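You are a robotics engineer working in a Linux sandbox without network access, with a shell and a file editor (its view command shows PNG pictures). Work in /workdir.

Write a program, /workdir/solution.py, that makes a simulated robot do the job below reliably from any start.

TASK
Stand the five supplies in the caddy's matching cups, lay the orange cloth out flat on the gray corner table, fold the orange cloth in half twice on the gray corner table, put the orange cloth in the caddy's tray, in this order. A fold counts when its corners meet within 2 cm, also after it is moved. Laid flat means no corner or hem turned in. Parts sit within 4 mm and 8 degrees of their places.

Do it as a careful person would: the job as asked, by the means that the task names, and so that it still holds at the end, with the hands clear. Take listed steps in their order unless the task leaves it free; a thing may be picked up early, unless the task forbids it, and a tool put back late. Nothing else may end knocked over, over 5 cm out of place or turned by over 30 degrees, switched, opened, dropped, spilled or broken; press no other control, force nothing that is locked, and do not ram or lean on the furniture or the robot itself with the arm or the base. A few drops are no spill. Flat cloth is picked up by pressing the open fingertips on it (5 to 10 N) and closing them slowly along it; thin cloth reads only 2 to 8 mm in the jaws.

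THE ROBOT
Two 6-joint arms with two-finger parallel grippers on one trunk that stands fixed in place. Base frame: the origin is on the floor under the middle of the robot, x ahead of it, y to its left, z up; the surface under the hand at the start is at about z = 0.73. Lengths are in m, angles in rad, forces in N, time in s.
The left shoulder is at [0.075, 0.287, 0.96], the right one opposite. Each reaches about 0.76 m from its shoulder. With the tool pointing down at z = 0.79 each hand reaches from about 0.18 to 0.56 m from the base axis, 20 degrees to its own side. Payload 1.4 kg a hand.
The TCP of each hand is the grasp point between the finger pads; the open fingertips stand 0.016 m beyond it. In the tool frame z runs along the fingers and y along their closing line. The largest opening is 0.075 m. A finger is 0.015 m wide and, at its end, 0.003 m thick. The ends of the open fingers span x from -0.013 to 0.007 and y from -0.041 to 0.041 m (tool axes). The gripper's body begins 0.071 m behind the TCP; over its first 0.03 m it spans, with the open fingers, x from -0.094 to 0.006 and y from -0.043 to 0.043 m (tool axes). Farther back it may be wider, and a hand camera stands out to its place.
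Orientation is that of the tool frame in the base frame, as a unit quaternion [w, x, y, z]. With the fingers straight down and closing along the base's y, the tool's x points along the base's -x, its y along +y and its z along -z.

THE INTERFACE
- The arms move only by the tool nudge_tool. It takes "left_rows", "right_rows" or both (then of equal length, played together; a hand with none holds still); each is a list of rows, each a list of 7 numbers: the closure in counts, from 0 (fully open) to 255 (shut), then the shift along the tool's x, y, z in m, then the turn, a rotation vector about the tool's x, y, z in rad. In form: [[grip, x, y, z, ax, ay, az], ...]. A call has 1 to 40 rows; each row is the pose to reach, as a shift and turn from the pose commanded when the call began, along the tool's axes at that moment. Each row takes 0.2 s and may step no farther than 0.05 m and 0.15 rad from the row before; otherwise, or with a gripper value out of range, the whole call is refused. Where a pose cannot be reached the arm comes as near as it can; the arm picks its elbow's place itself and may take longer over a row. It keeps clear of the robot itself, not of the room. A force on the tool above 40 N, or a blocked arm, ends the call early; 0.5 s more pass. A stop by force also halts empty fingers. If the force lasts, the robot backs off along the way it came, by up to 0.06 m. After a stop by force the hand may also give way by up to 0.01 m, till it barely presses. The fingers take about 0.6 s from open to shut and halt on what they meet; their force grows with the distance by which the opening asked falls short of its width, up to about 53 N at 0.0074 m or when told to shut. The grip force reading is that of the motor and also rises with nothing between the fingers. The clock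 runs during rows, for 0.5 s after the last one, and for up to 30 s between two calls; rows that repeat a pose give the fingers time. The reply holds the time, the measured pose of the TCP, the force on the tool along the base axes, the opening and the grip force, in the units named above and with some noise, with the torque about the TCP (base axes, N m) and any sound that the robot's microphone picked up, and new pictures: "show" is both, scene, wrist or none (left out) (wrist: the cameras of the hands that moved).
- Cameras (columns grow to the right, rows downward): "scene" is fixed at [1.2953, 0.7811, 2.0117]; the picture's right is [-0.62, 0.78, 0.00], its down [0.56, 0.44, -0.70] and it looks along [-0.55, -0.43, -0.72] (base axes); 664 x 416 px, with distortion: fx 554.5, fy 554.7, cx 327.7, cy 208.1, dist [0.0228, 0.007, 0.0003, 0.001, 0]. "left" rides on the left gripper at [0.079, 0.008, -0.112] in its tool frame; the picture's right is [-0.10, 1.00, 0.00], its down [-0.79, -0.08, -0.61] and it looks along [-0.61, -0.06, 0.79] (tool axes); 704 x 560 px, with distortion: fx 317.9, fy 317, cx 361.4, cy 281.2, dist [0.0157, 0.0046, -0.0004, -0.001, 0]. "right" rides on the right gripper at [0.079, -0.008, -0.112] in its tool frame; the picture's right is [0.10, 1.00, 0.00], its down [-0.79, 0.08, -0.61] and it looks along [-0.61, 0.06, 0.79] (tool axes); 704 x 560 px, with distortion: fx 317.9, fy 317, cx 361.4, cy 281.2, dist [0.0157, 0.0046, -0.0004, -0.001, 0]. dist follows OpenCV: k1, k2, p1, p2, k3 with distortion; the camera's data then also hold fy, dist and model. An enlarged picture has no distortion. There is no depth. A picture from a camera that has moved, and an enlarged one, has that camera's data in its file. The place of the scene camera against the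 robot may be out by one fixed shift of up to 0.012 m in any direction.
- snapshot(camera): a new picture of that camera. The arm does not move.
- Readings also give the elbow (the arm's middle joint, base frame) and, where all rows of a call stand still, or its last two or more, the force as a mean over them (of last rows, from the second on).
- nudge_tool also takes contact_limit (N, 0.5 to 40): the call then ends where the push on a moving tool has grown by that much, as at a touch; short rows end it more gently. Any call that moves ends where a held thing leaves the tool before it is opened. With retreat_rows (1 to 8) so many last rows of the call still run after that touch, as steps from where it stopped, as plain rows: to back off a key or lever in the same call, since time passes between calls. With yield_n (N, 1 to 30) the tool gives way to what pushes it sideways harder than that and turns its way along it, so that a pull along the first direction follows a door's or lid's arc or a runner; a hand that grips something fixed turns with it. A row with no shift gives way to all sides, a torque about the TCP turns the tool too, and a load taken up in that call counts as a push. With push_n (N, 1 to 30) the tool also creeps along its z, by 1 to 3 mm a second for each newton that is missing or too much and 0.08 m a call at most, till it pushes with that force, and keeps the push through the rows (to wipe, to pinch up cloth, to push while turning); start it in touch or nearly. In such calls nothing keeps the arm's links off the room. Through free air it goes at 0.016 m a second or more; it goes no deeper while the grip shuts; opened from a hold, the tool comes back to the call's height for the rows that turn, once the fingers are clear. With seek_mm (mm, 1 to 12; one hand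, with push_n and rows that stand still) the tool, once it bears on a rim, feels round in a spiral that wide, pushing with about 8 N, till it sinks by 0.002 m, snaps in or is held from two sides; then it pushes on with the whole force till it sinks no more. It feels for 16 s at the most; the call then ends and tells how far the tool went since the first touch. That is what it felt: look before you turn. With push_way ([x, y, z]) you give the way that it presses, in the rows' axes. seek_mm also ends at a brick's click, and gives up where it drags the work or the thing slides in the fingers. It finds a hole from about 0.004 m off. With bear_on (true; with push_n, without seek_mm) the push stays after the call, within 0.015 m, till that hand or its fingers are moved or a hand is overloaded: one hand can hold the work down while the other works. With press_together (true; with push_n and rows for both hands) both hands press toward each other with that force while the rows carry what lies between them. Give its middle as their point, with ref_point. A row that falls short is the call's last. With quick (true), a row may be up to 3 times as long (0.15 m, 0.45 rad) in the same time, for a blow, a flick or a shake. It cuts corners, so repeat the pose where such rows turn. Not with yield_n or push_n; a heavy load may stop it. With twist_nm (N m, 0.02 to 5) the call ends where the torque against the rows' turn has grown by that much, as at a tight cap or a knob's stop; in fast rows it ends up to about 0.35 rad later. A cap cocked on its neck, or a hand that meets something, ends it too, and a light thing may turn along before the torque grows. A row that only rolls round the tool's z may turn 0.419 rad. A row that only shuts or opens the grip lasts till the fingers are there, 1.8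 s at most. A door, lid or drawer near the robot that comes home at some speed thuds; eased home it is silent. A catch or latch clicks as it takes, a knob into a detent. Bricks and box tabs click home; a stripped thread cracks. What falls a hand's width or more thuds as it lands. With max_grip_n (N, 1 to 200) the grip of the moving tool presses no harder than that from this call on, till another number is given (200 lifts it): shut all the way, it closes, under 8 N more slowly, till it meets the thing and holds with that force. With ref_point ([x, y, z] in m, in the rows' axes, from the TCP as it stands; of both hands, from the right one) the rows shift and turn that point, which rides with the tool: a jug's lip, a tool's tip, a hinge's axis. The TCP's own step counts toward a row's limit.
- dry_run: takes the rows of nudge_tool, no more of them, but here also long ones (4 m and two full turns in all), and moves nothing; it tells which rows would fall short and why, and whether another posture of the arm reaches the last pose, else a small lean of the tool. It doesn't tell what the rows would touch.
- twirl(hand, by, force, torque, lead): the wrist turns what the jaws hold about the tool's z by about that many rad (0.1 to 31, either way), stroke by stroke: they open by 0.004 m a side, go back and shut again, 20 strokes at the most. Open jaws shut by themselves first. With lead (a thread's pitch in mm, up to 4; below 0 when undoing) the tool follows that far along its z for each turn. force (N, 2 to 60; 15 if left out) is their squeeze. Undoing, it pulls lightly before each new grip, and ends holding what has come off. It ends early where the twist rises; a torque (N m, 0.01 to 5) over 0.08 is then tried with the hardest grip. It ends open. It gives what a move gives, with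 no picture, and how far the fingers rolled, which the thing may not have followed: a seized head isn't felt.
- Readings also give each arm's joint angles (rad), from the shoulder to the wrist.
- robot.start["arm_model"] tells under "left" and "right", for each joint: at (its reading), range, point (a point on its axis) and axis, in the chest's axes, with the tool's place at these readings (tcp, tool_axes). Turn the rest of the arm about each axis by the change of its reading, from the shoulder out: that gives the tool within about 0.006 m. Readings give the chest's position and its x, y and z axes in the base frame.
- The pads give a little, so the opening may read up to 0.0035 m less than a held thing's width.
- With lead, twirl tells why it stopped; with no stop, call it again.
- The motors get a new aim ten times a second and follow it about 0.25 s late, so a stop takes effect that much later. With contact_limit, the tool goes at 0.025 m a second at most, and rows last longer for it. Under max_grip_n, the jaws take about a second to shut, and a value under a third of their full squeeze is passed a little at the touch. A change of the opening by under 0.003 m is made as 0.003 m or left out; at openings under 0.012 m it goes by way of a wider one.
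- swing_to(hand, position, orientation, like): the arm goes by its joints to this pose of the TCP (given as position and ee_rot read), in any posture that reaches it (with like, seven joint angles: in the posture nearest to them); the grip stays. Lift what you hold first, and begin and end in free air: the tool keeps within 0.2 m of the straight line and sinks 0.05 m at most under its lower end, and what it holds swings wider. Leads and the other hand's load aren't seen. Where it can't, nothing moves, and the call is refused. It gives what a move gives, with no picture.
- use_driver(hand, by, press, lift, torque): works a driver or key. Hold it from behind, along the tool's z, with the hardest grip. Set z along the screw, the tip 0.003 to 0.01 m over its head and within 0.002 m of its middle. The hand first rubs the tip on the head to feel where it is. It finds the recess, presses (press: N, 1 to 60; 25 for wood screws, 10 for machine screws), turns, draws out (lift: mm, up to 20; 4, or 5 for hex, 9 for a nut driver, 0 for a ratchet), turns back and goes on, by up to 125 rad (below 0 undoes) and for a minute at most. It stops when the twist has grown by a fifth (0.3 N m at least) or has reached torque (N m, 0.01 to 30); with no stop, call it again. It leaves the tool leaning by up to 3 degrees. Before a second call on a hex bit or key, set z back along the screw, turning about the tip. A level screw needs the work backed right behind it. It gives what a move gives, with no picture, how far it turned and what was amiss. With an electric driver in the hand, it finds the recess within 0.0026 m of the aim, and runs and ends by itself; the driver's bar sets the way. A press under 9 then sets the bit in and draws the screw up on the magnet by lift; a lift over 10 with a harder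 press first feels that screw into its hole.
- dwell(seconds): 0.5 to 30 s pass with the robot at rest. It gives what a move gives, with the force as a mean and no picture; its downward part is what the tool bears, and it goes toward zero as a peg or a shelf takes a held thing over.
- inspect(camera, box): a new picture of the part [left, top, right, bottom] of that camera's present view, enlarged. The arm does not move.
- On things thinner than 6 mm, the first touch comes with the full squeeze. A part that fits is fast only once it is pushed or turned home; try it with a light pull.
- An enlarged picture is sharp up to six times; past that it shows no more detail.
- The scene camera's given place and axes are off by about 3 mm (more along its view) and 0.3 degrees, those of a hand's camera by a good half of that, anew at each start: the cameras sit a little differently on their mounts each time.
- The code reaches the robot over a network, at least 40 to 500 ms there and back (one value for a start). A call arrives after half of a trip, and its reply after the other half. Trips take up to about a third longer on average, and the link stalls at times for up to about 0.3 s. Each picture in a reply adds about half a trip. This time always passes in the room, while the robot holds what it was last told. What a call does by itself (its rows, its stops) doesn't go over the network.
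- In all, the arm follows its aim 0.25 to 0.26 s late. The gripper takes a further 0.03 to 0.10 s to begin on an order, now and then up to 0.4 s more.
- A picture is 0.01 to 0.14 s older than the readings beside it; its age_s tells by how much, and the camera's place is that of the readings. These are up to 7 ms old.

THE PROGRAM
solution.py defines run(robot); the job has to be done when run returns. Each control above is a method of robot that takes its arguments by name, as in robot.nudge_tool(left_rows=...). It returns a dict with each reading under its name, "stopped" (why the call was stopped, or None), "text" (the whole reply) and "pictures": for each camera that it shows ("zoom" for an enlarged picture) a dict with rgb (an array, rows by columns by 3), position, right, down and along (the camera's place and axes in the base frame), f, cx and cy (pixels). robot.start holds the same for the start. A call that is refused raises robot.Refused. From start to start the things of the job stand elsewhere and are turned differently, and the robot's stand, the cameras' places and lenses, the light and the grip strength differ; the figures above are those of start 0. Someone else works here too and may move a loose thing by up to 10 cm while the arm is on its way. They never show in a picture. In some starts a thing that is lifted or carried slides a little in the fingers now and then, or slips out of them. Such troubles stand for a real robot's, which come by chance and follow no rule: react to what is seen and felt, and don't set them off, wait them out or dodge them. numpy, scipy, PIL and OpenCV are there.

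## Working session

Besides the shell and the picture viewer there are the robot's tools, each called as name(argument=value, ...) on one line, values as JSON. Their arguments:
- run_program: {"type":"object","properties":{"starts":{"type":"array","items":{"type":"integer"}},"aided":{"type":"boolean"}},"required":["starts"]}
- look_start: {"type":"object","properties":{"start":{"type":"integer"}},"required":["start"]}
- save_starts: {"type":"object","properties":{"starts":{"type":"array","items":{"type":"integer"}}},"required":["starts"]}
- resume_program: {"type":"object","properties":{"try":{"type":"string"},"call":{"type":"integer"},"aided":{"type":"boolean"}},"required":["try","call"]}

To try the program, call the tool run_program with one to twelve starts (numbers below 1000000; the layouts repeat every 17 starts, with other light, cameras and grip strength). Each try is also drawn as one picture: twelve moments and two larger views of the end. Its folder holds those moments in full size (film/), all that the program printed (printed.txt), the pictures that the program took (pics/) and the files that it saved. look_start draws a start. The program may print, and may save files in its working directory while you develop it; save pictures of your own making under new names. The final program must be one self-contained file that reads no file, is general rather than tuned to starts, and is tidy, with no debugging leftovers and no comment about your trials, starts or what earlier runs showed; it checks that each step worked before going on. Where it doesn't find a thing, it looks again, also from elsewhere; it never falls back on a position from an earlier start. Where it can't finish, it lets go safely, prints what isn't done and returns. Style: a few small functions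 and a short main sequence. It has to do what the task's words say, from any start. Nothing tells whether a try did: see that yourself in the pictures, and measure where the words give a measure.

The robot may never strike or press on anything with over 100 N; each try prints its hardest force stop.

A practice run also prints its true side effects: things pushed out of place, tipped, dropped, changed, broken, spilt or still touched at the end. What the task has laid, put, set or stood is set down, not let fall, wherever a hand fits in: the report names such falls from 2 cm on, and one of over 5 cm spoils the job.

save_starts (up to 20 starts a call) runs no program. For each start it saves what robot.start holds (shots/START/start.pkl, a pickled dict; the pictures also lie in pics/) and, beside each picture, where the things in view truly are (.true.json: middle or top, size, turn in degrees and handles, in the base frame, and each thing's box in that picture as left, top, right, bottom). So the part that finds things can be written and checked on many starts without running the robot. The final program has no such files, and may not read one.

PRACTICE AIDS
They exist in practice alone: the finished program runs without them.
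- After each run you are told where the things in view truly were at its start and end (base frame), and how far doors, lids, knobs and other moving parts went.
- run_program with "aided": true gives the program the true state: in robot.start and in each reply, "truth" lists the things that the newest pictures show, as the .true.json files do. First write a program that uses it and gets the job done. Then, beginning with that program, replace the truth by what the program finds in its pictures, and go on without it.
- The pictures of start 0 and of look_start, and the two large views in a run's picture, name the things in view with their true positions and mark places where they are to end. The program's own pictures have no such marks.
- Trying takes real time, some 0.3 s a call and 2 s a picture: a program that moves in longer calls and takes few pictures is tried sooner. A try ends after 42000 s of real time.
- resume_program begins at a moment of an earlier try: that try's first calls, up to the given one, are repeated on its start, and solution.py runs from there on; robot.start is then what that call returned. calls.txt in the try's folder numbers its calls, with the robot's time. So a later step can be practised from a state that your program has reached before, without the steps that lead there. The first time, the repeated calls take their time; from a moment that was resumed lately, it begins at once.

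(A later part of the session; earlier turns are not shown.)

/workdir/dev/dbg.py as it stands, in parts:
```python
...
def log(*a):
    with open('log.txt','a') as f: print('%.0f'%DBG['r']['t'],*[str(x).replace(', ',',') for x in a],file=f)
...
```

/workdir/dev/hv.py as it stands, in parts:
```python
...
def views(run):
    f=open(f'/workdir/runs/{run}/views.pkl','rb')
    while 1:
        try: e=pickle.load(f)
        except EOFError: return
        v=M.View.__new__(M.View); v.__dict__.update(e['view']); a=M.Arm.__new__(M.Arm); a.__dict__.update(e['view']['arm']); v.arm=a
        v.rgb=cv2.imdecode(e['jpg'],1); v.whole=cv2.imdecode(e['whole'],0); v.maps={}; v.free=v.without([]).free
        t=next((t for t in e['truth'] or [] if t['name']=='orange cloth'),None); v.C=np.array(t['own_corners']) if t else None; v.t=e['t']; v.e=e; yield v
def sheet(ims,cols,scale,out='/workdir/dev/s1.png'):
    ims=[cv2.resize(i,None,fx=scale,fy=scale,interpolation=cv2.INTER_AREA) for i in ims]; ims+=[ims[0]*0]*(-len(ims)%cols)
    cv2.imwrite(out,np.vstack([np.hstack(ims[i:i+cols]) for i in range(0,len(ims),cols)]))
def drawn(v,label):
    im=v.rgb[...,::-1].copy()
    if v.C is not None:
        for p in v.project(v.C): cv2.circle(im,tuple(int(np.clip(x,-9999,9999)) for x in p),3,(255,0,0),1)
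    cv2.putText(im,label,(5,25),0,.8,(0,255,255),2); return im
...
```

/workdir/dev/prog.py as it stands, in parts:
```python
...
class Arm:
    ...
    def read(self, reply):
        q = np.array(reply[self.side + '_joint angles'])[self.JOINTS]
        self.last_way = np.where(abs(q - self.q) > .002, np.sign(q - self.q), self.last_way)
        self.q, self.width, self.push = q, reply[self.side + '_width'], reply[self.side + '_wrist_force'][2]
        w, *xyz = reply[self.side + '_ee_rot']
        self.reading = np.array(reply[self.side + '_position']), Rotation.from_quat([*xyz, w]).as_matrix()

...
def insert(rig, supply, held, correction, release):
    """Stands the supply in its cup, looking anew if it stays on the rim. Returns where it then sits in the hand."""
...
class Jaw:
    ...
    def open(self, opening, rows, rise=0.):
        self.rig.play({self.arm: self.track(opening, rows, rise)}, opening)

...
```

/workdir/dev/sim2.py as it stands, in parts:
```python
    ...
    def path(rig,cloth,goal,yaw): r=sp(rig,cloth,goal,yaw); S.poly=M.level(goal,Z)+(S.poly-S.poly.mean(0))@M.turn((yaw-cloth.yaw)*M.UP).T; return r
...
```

```bash
cd /workdir && cat dev/sheet.py; ls runs/041_start409 runs/041_start604
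```

```text
import sys,cv2,numpy as np
def sheet(files,out,cols=3,scale=1.0,labels=None):
    ims=[cv2.imread(f) if isinstance(f,str) else f for f in files]
    ims=[cv2.resize(i,None,fx=scale,fy=scale,interpolation=cv2.INTER_AREA if scale<1 else cv2.INTER_CUBIC) for i in ims]
    h=max(i.shape[0] for i in ims);w=max(i.shape[1] for i in ims)
    rows=(len(ims)+cols-1)//cols
    o=np.zeros((rows*h,cols*w,3),np.uint8)
    for k,i in enumerate(ims):
        i=i.copy()
        lab=labels[k] if labels else (files[k] if isinstance(files[k],str) else str(k))
        cv2.putText(i,lab[-40:],(4,14),0,0.45,(0,0,0),3);cv2.putText(i,lab[-40:],(4,14),0,0.45,(0,255,255),1)
        o[k//cols*h:k//cols*h+i.shape[0],k%cols*w:k%cols*w+i.shape[1]]=i
    cv2.imwrite(out,o)
if __name__=='__main__':
    sheet(sys.argv[4:],sys.argv[1],int(sys.argv[2]),float(sys.argv[3]))
runs/041_start409:
calls.txt
film
film.png
log.txt
pics
printed.txt
solution.py
trace.txt
views.pkl
z01_laid.jpg
z02_scoop0.jpg
z03_scoop.jpg
z04_traced.jpg
z05_clamped.jpg
z06_down.jpg
z07_opening.jpg
z08_opened.jpg
z09_fold2.jpg
z10_turned.jpg
z11_scoop0.jpg
z12_scoop.jpg
z13_in.jpg
z14_tray.jpg

runs/041_start604:
calls.txt
dry.txt
film
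film.png
log.txt
pics
printed.txt
solution.py
trace.txt
views.pkl
z01_laid.jpg
z02_scoop0.jpg
z03_scoop.jpg
z04_traced.jpg
z05_clamped.jpg
z06_down.jpg
z07_opening.jpg
z08_opened.jpg
z09_fold2.jpg
z10_turned.jpg
z11_scoop0.jpg
z12_scoop.jpg
z13_in.jpg
z14_tray.jpg
```

```bash
cd /workdir
python dev/sheet.py dev/s1.png 4 .7 $(for s in 409 602 604 606; do ls runs/041_start$s/z10* runs/041_start$s/z12* runs/041_start$s/z13* runs/041_start$s/z14*; done)
```

```text
(no output)
```

View /workdir/dev/s1.png

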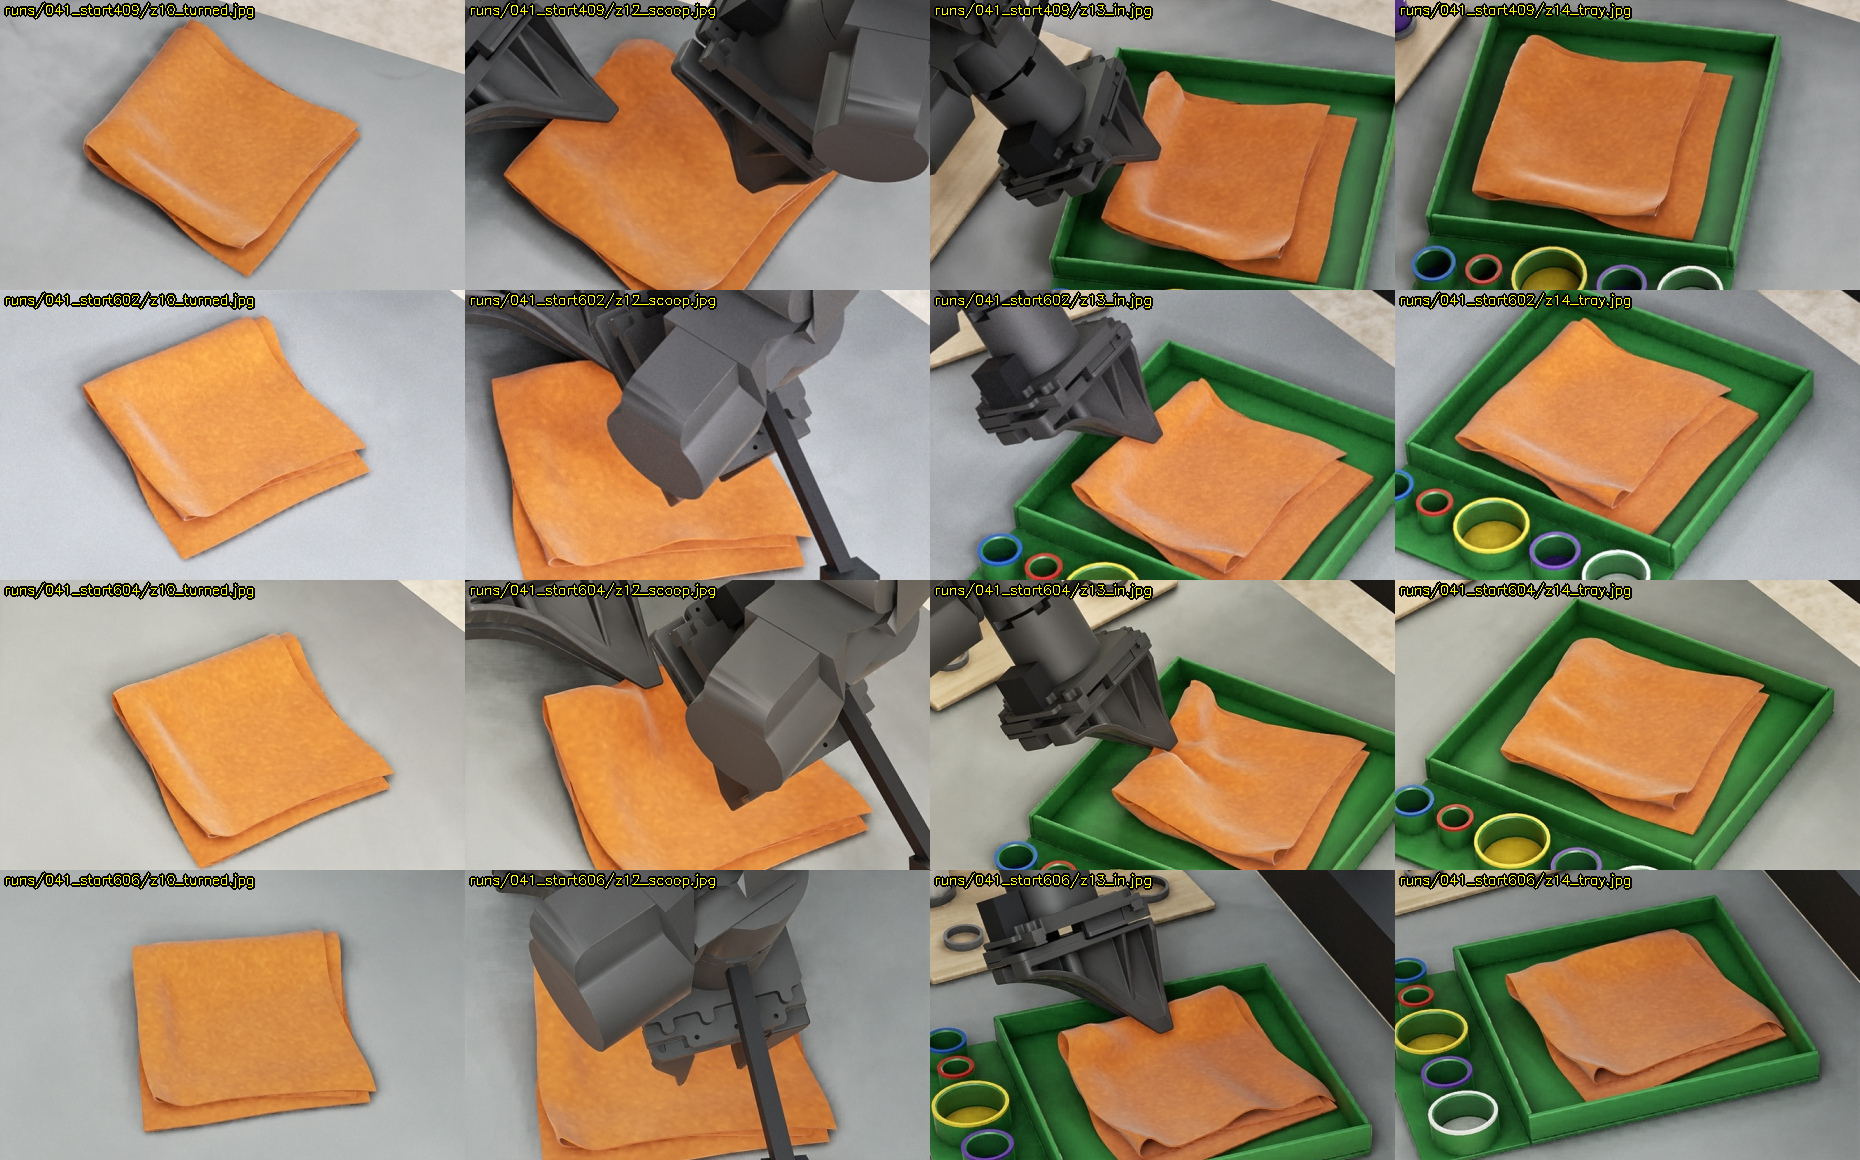

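```bash
cd /workdir && cat dev/exp27.py dev/exp28.py dev/exp29.py | cut -c1-200; for r in 035 036 037; do for d in runs/${r}_start*; do grep -q "tray" $d/log.txt && echo ${d:5} $(sed -n '/fold2/,$p' $d/log.txt | grep -E "fold2|turned|scoop| in |tray " | sed -E 's/moved.*//; s/top [0-9]+//; s/^[0-9]+ +//' | tail -4); done; done | cut -c1-260
```

```text
stand_supplies=skip_supplies; DBG['cap']=560
_v=START//17
SecondFold.LEAD=(.01,.022)[_v%2]; Stowing.DEPTH=(.016,.021,.026)[_v%3]
stand_supplies=skip_supplies; DBG['cap']=520
_v=START//17
SecondFold.BITE=(.013,.02)[_v%2]; Stowing.DEPTH=(.018,.026)[_v//2%2]; SecondFold.LOW=(.02,.025,.022)[_v%3]
_pl=FirstFold.pleat
if _v in (3,8): FirstFold.pleat=lambda s,arm,*a:_pl(s,arm,*a[:-1],a[-1]-(.007 if arm.side=='left' else 0))
stand_supplies=skip_supplies; DBG['cap']=520
_v=START//17
Jaw.SLOPE,SecondFold.BITE=((.45,.004),(.45,.01),(.45,.016),(.68,.008))[_v%4]; Stowing.DEPTH=SecondFold.BITE; SecondFold.TAUT=(.002,.006,.01)[_v%3]
035_start0 fold2 =17/17 [[-4,-8,4],[-6,9,2],[3,0,1],[5,-1,2]] scoop 4.2 tip [-7,-6,10] in =41/40 [[-1,-13,9],[6,-14,9],[-9,24,5],[4,2,6]] tray =37/36 [[-1,-13,8],[5,-11,9],[-9,23,5],[5,1,6]]
035_start108 fold2 =26/26 [[-1,8,2],[11,-9,1],[-14,0,1],[4,0,1]] scoop 3.4 tip [-3,-10,9] in =42/42 [[2,3,7],[7,-20,5],[-15,16,5],[5,1,5]] tray =43/43 [[2,3,7],[7,-21,5],[-15,16,5],[5,1,5]]
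035_start126 fold2 =20/14 [[-1,-8,6],[-8,5,16],[2,2,1],[6,2,2]] scoop 4.9 tip [-4,-3,9] in =32/31 [[6,-14,10],[4,-10,16],[-9,14,5],[-1,9,7]] tray =29/29 [[5,-13,8],[4,-9,12],[-9,13,5],[-1,8,6]]
035_start144 scoop 6.8 tip [-6,-8,7] in =28/27 [[2,-14,8],[7,-10,8],[-6,13,5],[-3,12,6]] tray =28/28 [[2,-15,7],[6,-9,8],[-5,13,5],[-2,11,6]] FAILED in put_in_tray the cloth does not lie in the tray
035_start162 fold2 =12/12 [[-4,-6,4],[-4,5,4],[3,0,1],[6,1,3]] scoop 3.2 tip [-6,-4,6] in =27/26 [[5,-14,8],[1,-6,9],[-5,11,5],[0,9,6]] tray =27/26 [[5,-14,8],[1,-5,9],[-5,11,5],[0,9,6]]
035_start18 fold2 =21/21 [[-7,-11,5],[-6,4,8],[5,3,1],[7,5,3]] scoop 3.5 tip [-5,-7,10] in =23/23 [[-2,-13,8],[-5,-1,8],[3,6,5],[5,9,7]] tray =23/23 [[-2,-13,8],[-5,-1,8],[3,5,5],[5,9,7]]
035_start180 fold2 =23/23 [[-6,-11,7],[-5,-1,13],[5,5,1],[8,8,3]] scoop 2.9 tip [-7,-6,11] in =37/37 [[-3,-20,9],[0,-10,14],[-1,17,5],[3,14,6]] tray =37/37 [[-2,-20,9],[1,-10,14],[-1,17,5],[3,14,6]]
035_start198 fold2 =21/21 [[5,-8,4],[-11,6,6],[2,-1,1],[5,2,3]] scoop 3.2 tip [-3,-4,10] in =27/27 [[4,-16,8],[-5,-4,10],[0,11,5],[2,8,6]] tray =27/27 [[4,-16,8],[-5,-4,10],[0,11,5],[2,8,6]]
035_start36 scoop 3.1 tip [-5,-9,8] in =32/32 [[6,-14,8],[8,-9,9],[-12,13,5],[-4,12,6]] tray =33/33 [[6,-15,8],[8,-10,9],[-12,13,5],[-4,11,6]] FAILED in see_cloth the cloth was not found
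035_start90 fold2 =36/33 [[2,-11,4],[-22,8,17],[9,1,1],[11,3,3]] scoop 2.8 tip [-8,-7,9] in =29/29 [[6,-18,14],[-13,-3,17],[4,10,5],[4,11,7]] tray =30/29 [[5,-18,14],[-12,-3,16],[3,11,5],[3,11,7]]
036_start0 fold2 =22/22 [[-1,-3,3],[-9,13,2],[5,-6,1],[5,-5,3]] scoop 3.8 tip [-4,-5,8] in =16/16 [[0,-6,8],[-2,10,5],[-1,1,5],[2,-4,6]] tray =15/15 [[1,-6,7],[-2,9,6],[-2,0,5],[3,-4,6]]
036_start108 fold2 =30/30 [[-2,19,1],[14,-7,1],[-16,-6,1],[5,-6,1]] scoop 3.1 tip [-9,-6,9] in =27/27 [[6,13,5],[6,-12,5],[-16,5,5],[3,-7,5]] tray =27/27 [[6,13,5],[6,-12,5],[-16,5,5],[3,-7,5]]
036_start126 fold2 =25/25 [[-4,0,4],[-10,13,4],[5,-7,1],[7,-6,3]] scoop 2.3 tip [-6,-8,13] in =22/22 [[-1,-7,8],[-14,6,5],[6,0,5],[8,1,7]] tray =23/23 [[-1,-7,8],[-15,7,5],[7,-1,5],[9,2,7]]
036_start18 fold2 =12/12 [[2,-8,4],[-3,3,10],[-1,1,1],[1,5,3]] scoop 3.0 tip [-2,-5,10] in =52/52 [[10,-18,8],[7,-9,7],[-22,24,5],[4,4,5]] tray =51/51 [[11,-18,6],[9,-8,6],[-23,22,5],[4,3,5]]
036_start198 fold2 =29/29 [[-4,10,1],[-1,16,1],[0,-12,1],[5,-13,3]] scoop 3.6 tip [-3,-4,13] in =28/28 [[-4,5,5],[-4,13,5],[-1,-4,5],[7,-13,7]] tray =28/28 [[-4,5,5],[-4,13,5],[-1,-4,5],[8,-13,7]]
036_start36 fold2 =14/14 [[-1,3,3],[-2,7,4],[-3,-7,1],[5,-4,2]] scoop 3.6 tip [-2,-3,14] in =12/12 [[-3,5,7],[6,-4,9],[-6,-2,5],[3,0,6]] tray =11/11 [[-2,5,6],[5,-3,9],[-6,-3,5],[2,0,6]]
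036_start54 fold2 =33/33 [[20,-8,1],[6,11,1],[-14,-2,1],[-12,-2,3]] scoop 3.7 tip [-4,-4,14] in =35/34 [[18,-6,15],[5,15,5],[-15,3,5],[-8,-11,6]] tray =35/34 [[18,-7,15],[5,14,5],[-15,3,5],[-8,-11,6]]
036_start72 fold2 =140/140 [[1,57,1],[-24,-81,11],[13,-17,1],[12,42,1]] scoop 2.6 tip [-6,-7,10] in =67/67 [[-13,18,7],[7,-46,11],[-5,16,5],[10,13,5]] tray =67/67 [[-13,18,7],[7,-46,11],[-5,16,5],[10,13,5]]
036_start90 fold2 =85/85 [[14,-15,4],[-59,23,1],[21,-5,1],[22,-3,3]] scoop 6.2 tip [-4,-5,10] in =56/56 [[14,-18,8],[-37,9,5],[11,6,5],[13,2,7]] tray =58/58 [[14,-17,8],[-37,11,5],[10,5,5],[13,2,7]]
037_start0 turned =18/18 [[4,-3,4],[-12,-6,1],[4,3,1],[3,5,3]] scoop 3.6 tip [-4,-6,13] in =35/35 [[2,-10,8],[-14,-16,6],[6,13,5],[5,14,7]] tray =34/34 [[2,-10,8],[-14,-16,5],[6,13,5],[5,14,7]]
037_start108 turned =18/18 [[2,-2,4],[-12,-4,4],[5,1,1],[4,5,3]] scoop 3.4 tip [-5,-7,11] in =35/35 [[0,-9,7],[-18,-12,5],[9,11,5],[9,8,7]] tray =35/35 [[0,-9,7],[-18,-12,5],[9,11,5],[9,8,7]]
037_start144 turned =17/17 [[2,0,3],[-11,-4,4],[4,-1,1],[4,5,2]] scoop 3.4 tip [-4,-5,12] in =32/32 [[-1,-7,7],[-12,-9,8],[10,15,5],[4,0,6]] tray =32/32 [[-1,-6,7],[-12,-9,8],[10,15,5],[4,0,6]]
037_start18 turned =13/13 [[8,0,4],[-5,0,4],[-1,-3,1],[-2,2,2]] scoop 3.5 tip [-7,-8,10] in =21/21 [[8,-3,8],[-4,-12,8],[-1,7,5],[-3,9,7]] tray =21/21 [[8,-3,8],[-4,-12,8],[-1,7,5],[-3,9,7]]
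037_start180 turned =17/17 [[8,-1,4],[-9,-2,2],[1,0,1],[0,3,2]] scoop 3.1 tip [0,-4,22] in =32/32 [[11,-7,8],[-12,-18,6],[1,12,5],[1,12,7]] tray =32/32 [[11,-7,8],[-12,-18,6],[1,12,5],[1,12,7]]
037_start198 turned =20/20 [[9,2,4],[-10,-5,2],[1,-1,1],[0,3,3]] scoop 3.4 tip [-6,-6,12] in =33/33 [[8,-3,8],[-13,-12,9],[3,17,5],[1,-1,6]] tray =30/30 [[8,-2,8],[-12,-11,6],[3,15,5],[1,-2,6]]
037_start36 turned =31/31 [[-20,0,1],[1,10,3],[9,-11,1],[9,1,1]] scoop 3.4 tip [-4,-7,12] in =38/38 [[-15,-11,5],[-4,-8,8],[12,17,5],[7,3,7]] tray =38/38 [[-15,-11,5],[-5,-8,8],[12,17,5],[7,3,6]]
037_start54 turned =18/18 [[9,-7,4],[-9,-7,1],[1,5,1],[0,8,2]] scoop 3.1 tip [-7,-4,15] in =40/40 [[18,-10,8],[-2,-23,8],[-8,17,5],[-9,16,6]] tray =41/41 [[18,-11,8],[-2,-24,8],[-8,17,5],[-9,16,6]]
037_start72 turned =15/15 [[9,3,4],[-7,0,3],[-1,-4,1],[-2,0,2]] scoop 7.5 tip [-4,-10,7] in =19/19 [[10,5,8],[-4,-8,7],[-2,-1,5],[-4,2,7]] tray =19/19 [[10,6,8],[-4,-8,7],[-2,0,5],[-4,2,7]]
037_start90 turned =154/154 [[79,-83,4],[-22,34,1],[-27,25,1],[-29,23,2]] scoop 4.2 tip [-3,-5,15] in =152/151 [[98,-55,18],[-31,22,6],[-34,20,5],[-34,14,6]] tray =154/154 [[102,-53,15],[-31,19,7],[-34,20,5],[-35,14,6]]
```

```bash
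cd /workdir && cat > dev/z4.py <<'E'
import glob,re,sys,numpy as np
np.set_printoptions(precision=0,suppress=True,linewidth=220)
R=[]
for run in sys.argv[1:]:
    for d in sorted(glob.glob(f'runs/{run}_start*')):
        try: L=open(d+'/log.txt').read()
        except: continue
        if 'opened' not in L: continue
        f=lambda p:np.array(eval(re.findall(p,L)[-1]),float)
        flap=f(r'flap (\[.*?\])'); A=f(r'clamped.* A (\[\[.*?\]\])'); A0=f(r'traced.* A (\[\[.*?\]\])'); T=f(r'opening.* T (\[\[.*?\]\])'); O=f(r'opened (\[\[.*?\]\])'); h=f(r'opening h (\d+)'); go=f(r'go (\[.*?\])'); ci=re.findall(r' ci \[(\[.*?\]|None)\] ',L)[-1]
        top,bot=O[:2].mean(0),O[2:].mean(0); t=int(re.findall(r'fold2 .* top (\d+)',L)[-1])
        print(d[5:].ljust(12),'flap',flap,'A0',A0.mean(0),'A',A.mean(0),'T',T.mean(0),'h',h,'land',top[:2],'bot',bot[:2],'off',(top-bot)[:2],'go',go,'ci',ci,'top',t)
        R.append(np.r_[flap,A0.mean(0),A.mean(0),T.mean(0),top[:2],bot[:2],(top-bot)[:2]])
R=np.array(R); print(np.median(R,0)); print(1.48*np.median(abs(R-np.median(R,0)),0).round(1))
E
python dev/z4.py 039 040 041
```

```text
039_start261 flap [34. 20.] A0 [-22.  29.  10.] A [-8. 31. 18.] T [12. 30. 18.] h 24.0 land [34. 36.] bot [40. 27.] off [-6. 10.] go [2. 0.] ci [-2,-1] top 27
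039_start306 flap [32. 24.] A0 [-26.  22.  12.] A [-16.  24.  15.] T [12. 22. 23.] h 24.0 land [36. 26.] bot [36. 26.] off [1. 0.] go [ 0. -1.] ci [-2,2] top 30
039_start331 flap [32. 22.] A0 [-14.  33.  12.] A [-3. 30. 18.] T [18. 30. 20.] h 26.0 land [37. 41.] bot [42. 28.] off [-4. 13.] go [ 1. -1.] ci [-7,-3] top 26
039_start370 flap [32. 20.] A0 [-24.  24.  14.] A [-10.  20.  14.] T [ 5. 20. 14.] h 25.0 land [29. 24.] bot [32. 22.] off [-2.  2.] go [-1.  0.] ci [2,2] top 33
039_start388 flap [32. 21.] A0 [-16.  38.  12.] A [-7. 33. 14.] T [13. 34. 23.] h 25.0 land [45. 42.] bot [42. 41.] off [2. 0.] go [0. 0.] ci [-9,-15] top 29
039_start407 flap [37. 18.] A0 [-21.  26.  14.] A [-13.  26.  15.] T [16. 26. 26.] h 27.0 land [50. 36.] bot [46. 27.] off [4. 9.] go [ 0. -1.] ci [-7,-5] top 28
040_start409 flap [33. 20.] A0 [-20.  16.  18.] A [-16.   8.  18.] T [ 6.  6. 18.] h 27.0 land [39. 14.] bot [32. 23.] off [ 6. -9.] go [-1.  2.] ci [0,8] top 26
040_start427 flap [32. 25.] A0 [-18.  28.  12.] A [-8. 26. 16.] T [18. 23. 20.] h 24.0 land [44. 28.] bot [40. 35.] off [ 4. -6.] go [-1.  0.] ci [-8,0] top 30
040_start430 flap [34. 25.] A0 [-24.  34.  11.] A [-16.  35.  14.] T [13. 34. 21.] h 26.0 land [38. 40.] bot [38. 40.] off [1. 0.] go [ 1. -2.] ci [-2,-6] top 28
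040_start453 flap [32. 22.] A0 [-20.  30.  12.] A [-14.  26.  14.] T [ 8. 28. 20.] h 24.0 land [35. 31.] bot [36. 38.] off [-0. -6.] go [-1. -1.] ci [-3,-7] top 27
040_start471 flap [32. 22.] A0 [-18.  31.   7.] A [-8. 32. 13.] T [16. 32. 16.] h 25.0 land [40. 34.] bot [39. 35.] off [ 0. -2.] go [ 1. -5.] ci [-7,-5] top 27
040_start491 flap [33. 21.] A0 [-20.  22.   8.] A [-8. 24. 16.] T [21. 24. 24.] h 24.0 land [56. 26.] bot [42. 30.] off [13. -5.] go [2. 0.] ci [-9,0] top 26
040_start496 flap [-5. 83.] A0 [-0. 80. -4.] A [-21.  18.  14.] T [14. 18. 24.] h 25.0 land [52. 15.] bot [-18.  24.] off [71. -9.] go [ 0. -1.] ci None top 58
040_start514 flap [33. 21.] A0 [-21.  28.  18.] A [-14.  21.  18.] T [ 8. 20. 20.] h 25.0 land [34. 26.] bot [32. 32.] off [ 1. -6.] go [-1. -1.] ci [-1,-2] top 25
040_start534 flap [30. 20.] A0 [-20.  22.  14.] A [-14.  17.  14.] T [ 6. 16. 20.] h 22.0 land [46. 18.] bot [34. 28.] off [ 12. -10.] go [-1.  3.] ci [-4,4] top 28
040_start553 flap [33. 22.] A0 [-20.  27.   9.] A [-11.  30.  12.] T [10. 32. 18.] h 25.0 land [36. 34.] bot [37. 32.] off [-2.  3.] go [0. 0.] ci [-3,0] top 28
040_start571 flap [28. 20.] A0 [-18.  22.  16.] A [-14.  22.  15.] T [12. 22. 24.] h 25.0 land [46. 24.] bot [35. 30.] off [11. -7.] go [ 3. -1.] ci [-4,-1] top 32
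040_start594 flap [43. 18.] A0 [-27.   7.  28.] A [-20.  12.  22.] T [18. 10. 35.] h 24.0 land [64.  6.] bot [52. 34.] off [ 12. -28.] go [-1.  2.] ci [-9,-6] top 30
041_start409 flap [34. 21.] A0 [-20.  20.  17.] A [-13.  16.  18.] T [ 2. 14. 16.] h 24.0 land [32. 16.] bot [34. 18.] off [-1. -1.] go [ 3. -3.] ci [0,8] top 28
041_start496 flap [32. 20.] A0 [-23.  22.   8.] A [-14.  20.  13.] T [14. 18. 20.] h 25.0 land [55. 12.] bot [39. 23.] off [ 16. -10.] go [ 1. -1.] ci [-4,3] top 34
041_start594 flap [32. 21.] A0 [-21.  32.   2.] A [-5. 32.  9.] T [20. 32. 15.] h 25.0 land [44. 34.] bot [44. 36.] off [ 0. -2.] go [ 1. -3.] ci [-8,-6] top 31
041_start600 flap [35. 21.] A0 [-24.  30.  16.] A [-17.  22.  16.] T [ 8. 24. 20.] h 23.0 land [28. 32.] bot [37. 34.] off [-8. -2.] go [ 1. -1.] ci [0,-7] top 23
041_start601 flap [34. 22.] A0 [-23.  24.  20.] A [-16.  18.  18.] T [ 8. 17. 21.] h 25.0 land [40. 23.] bot [40. 24.] off [ 0. -1.] go [ 1. -1.] ci [-2,3] top 28
041_start602 flap [34. 21.] A0 [-16.  21.  20.] A [-13.   8.  18.] T [ 5. 10. 16.] h 22.0 land [22. 20.] bot [36. 21.] off [-14.  -2.] go [ 3. -2.] ci [1,5] top 22
041_start603 flap [33. 20.] A0 [-14.  32.   8.] A [-8. 30. 11.] T [17. 28. 17.] h 25.0 land [44. 28.] bot [44. 27.] off [0. 2.] go [ 1. -3.] ci [-8,-3] top 30
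041_start604 flap [33. 21.] A0 [-20.  28.  16.] A [-14.  25.  17.] T [ 8. 25. 20.] h 24.0 land [35. 32.] bot [40. 30.] off [-6.  2.] go [ 1. -2.] ci [-2,-3] top 26
041_start605 flap [32. 23.] A0 [-25.  24.   6.] A [-12.  26.  11.] T [14. 24. 16.] h 27.0 land [38. 30.] bot [38. 31.] off [ 0. -1.] go [ 5. -1.] ci [-3,0] top 32
041_start606 flap [34. 22.] A0 [-22.  32.  17.] A [-16.  26.  18.] T [ 6. 29. 22.] h 24.0 land [32. 36.] bot [34. 40.] off [-2. -3.] go [ 3. -4.] ci [1,-10] top 26
041_start607 flap [34. 20.] A0 [-22.  26.  18.] A [-14.  23.  20.] T [12. 21. 26.] h 25.0 land [43. 26.] bot [38. 26.] off [ 4. -0.] go [ 1. -1.] ci [-2,0] top 31
041_start608 flap [33. 22.] A0 [-28.  22.   8.] A [-21.  21.  14.] T [ 4. 18. 22.] h 23.0 land [39. 22.] bot [32. 29.] off [ 7. -7.] go [ 0. -1.] ci [3,0] top 30
[ 33.  21. -21.  26.  12. -14.  24.  15.  12.  23.  20.  39.  27.  38.  30.   1.  -2.]
[ 1.  1.  3.  7.  5.  4.  7.  3.  6.  8.  4.  8. 10.  5.  7.  5.  5.]
```

```bash
cd /workdir && python dev/sheet.py dev/s1.png 4 .7 $(for s in 041_start496 040_start534 041_start602 041_start600; do ls runs/$s/z*down* runs/$s/z*opening* runs/$s/z*opened* runs/$s/z*fold2*; done)
```

```text
(no output)
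```

View /workdir/dev/s1.png

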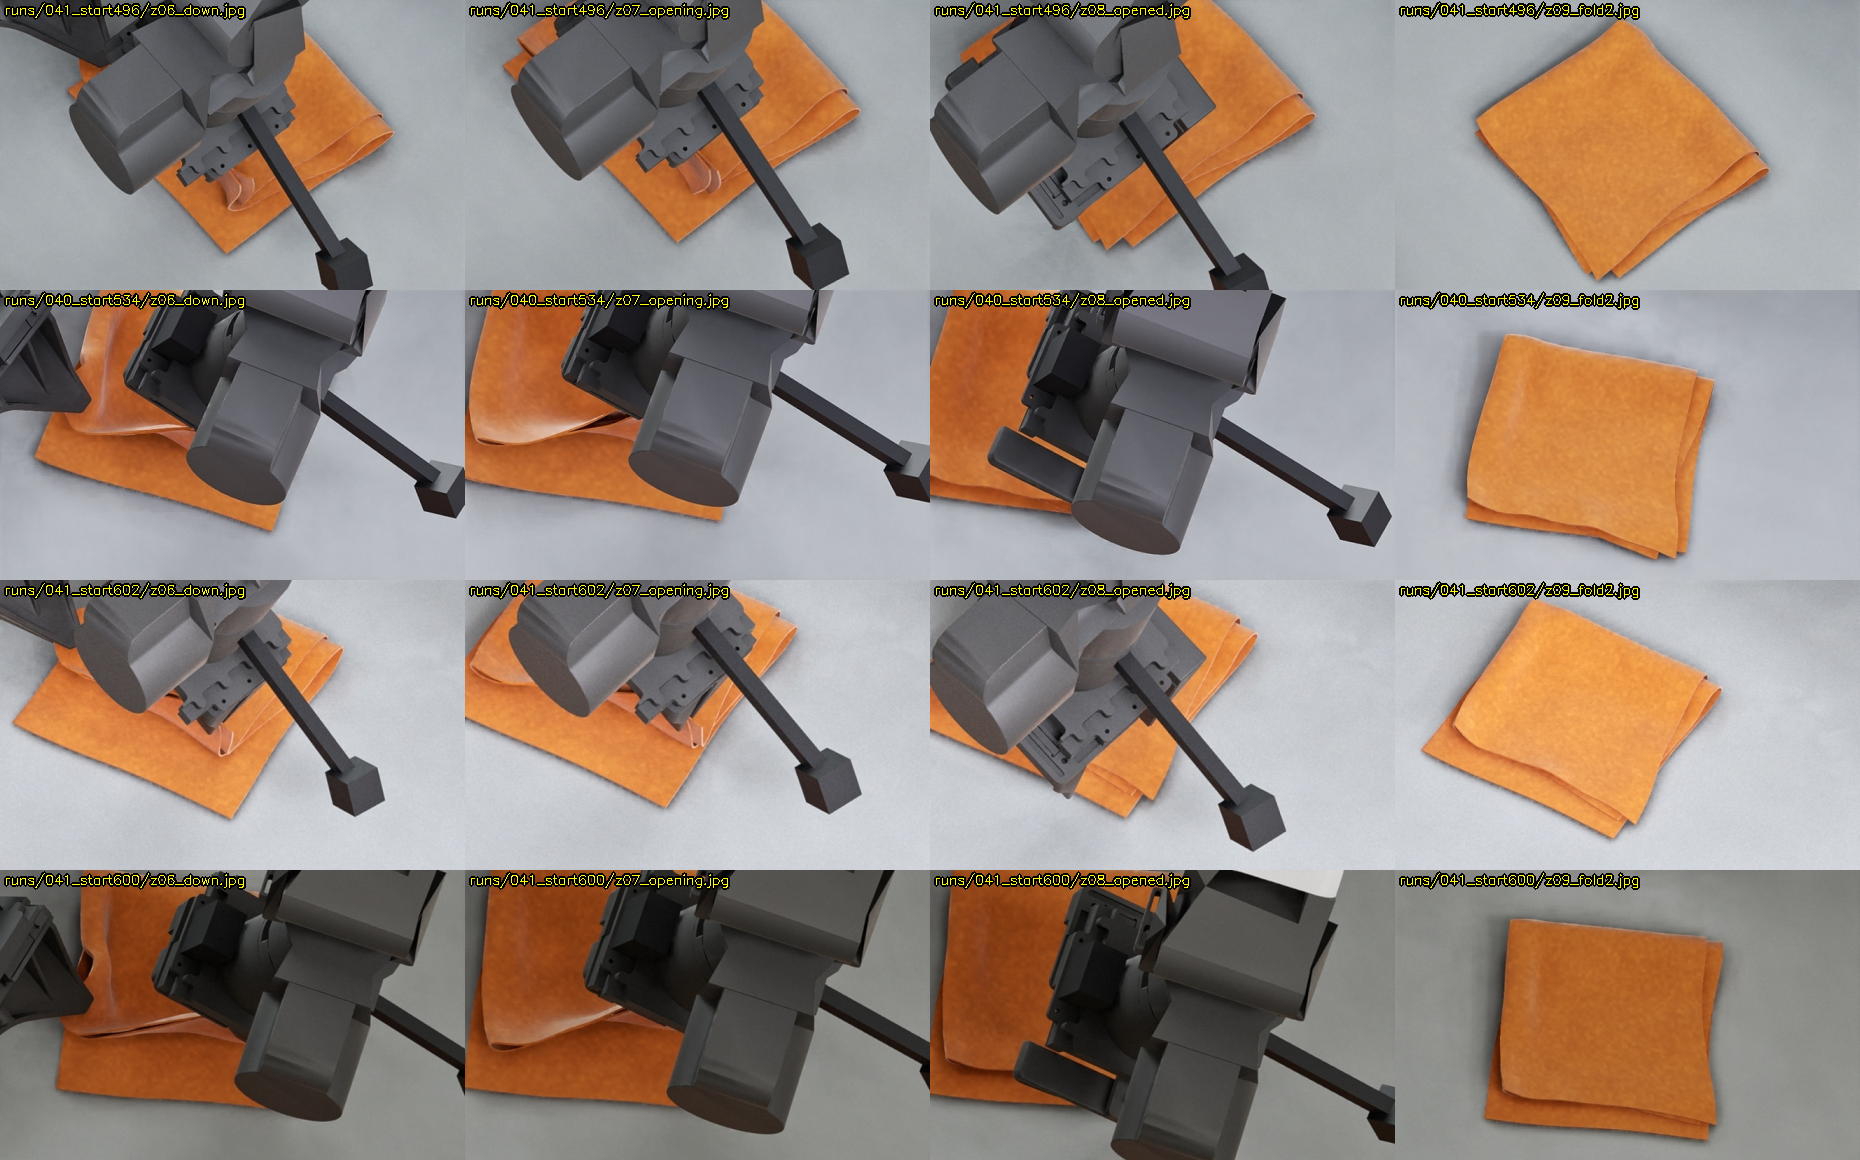

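```bash
cd /workdir && cat > dev/z5.py <<'E'
import sys,re; sys.path.insert(0,'/workdir/dev')
from hv import *
ims=[]
for run in sys.argv[1:]:
    L=open(f'runs/{run}/log.txt').read(); t=float(re.findall(r'(\d+)   opening',L)[-1]); t1=float(re.findall(r'(\d+)   opened',L)[-1])
    V=[v for v in views(run) if t-22<v.t<t1+.6]
    r=[v for v in V if v.arm.side=='right'][0]; l=[v for v in V if v.arm.side=='left']
    for v in r,l[-2],l[-1]: ims.append(drawn(v,f'{run[-3:]} {v.arm.side} {v.t:.0f}')[:420,60:660])
sheet(ims,3,.9)
E
python dev/z5.py 041_start496 040_start534 041_start602 041_start600
```

```text
(no output)
```

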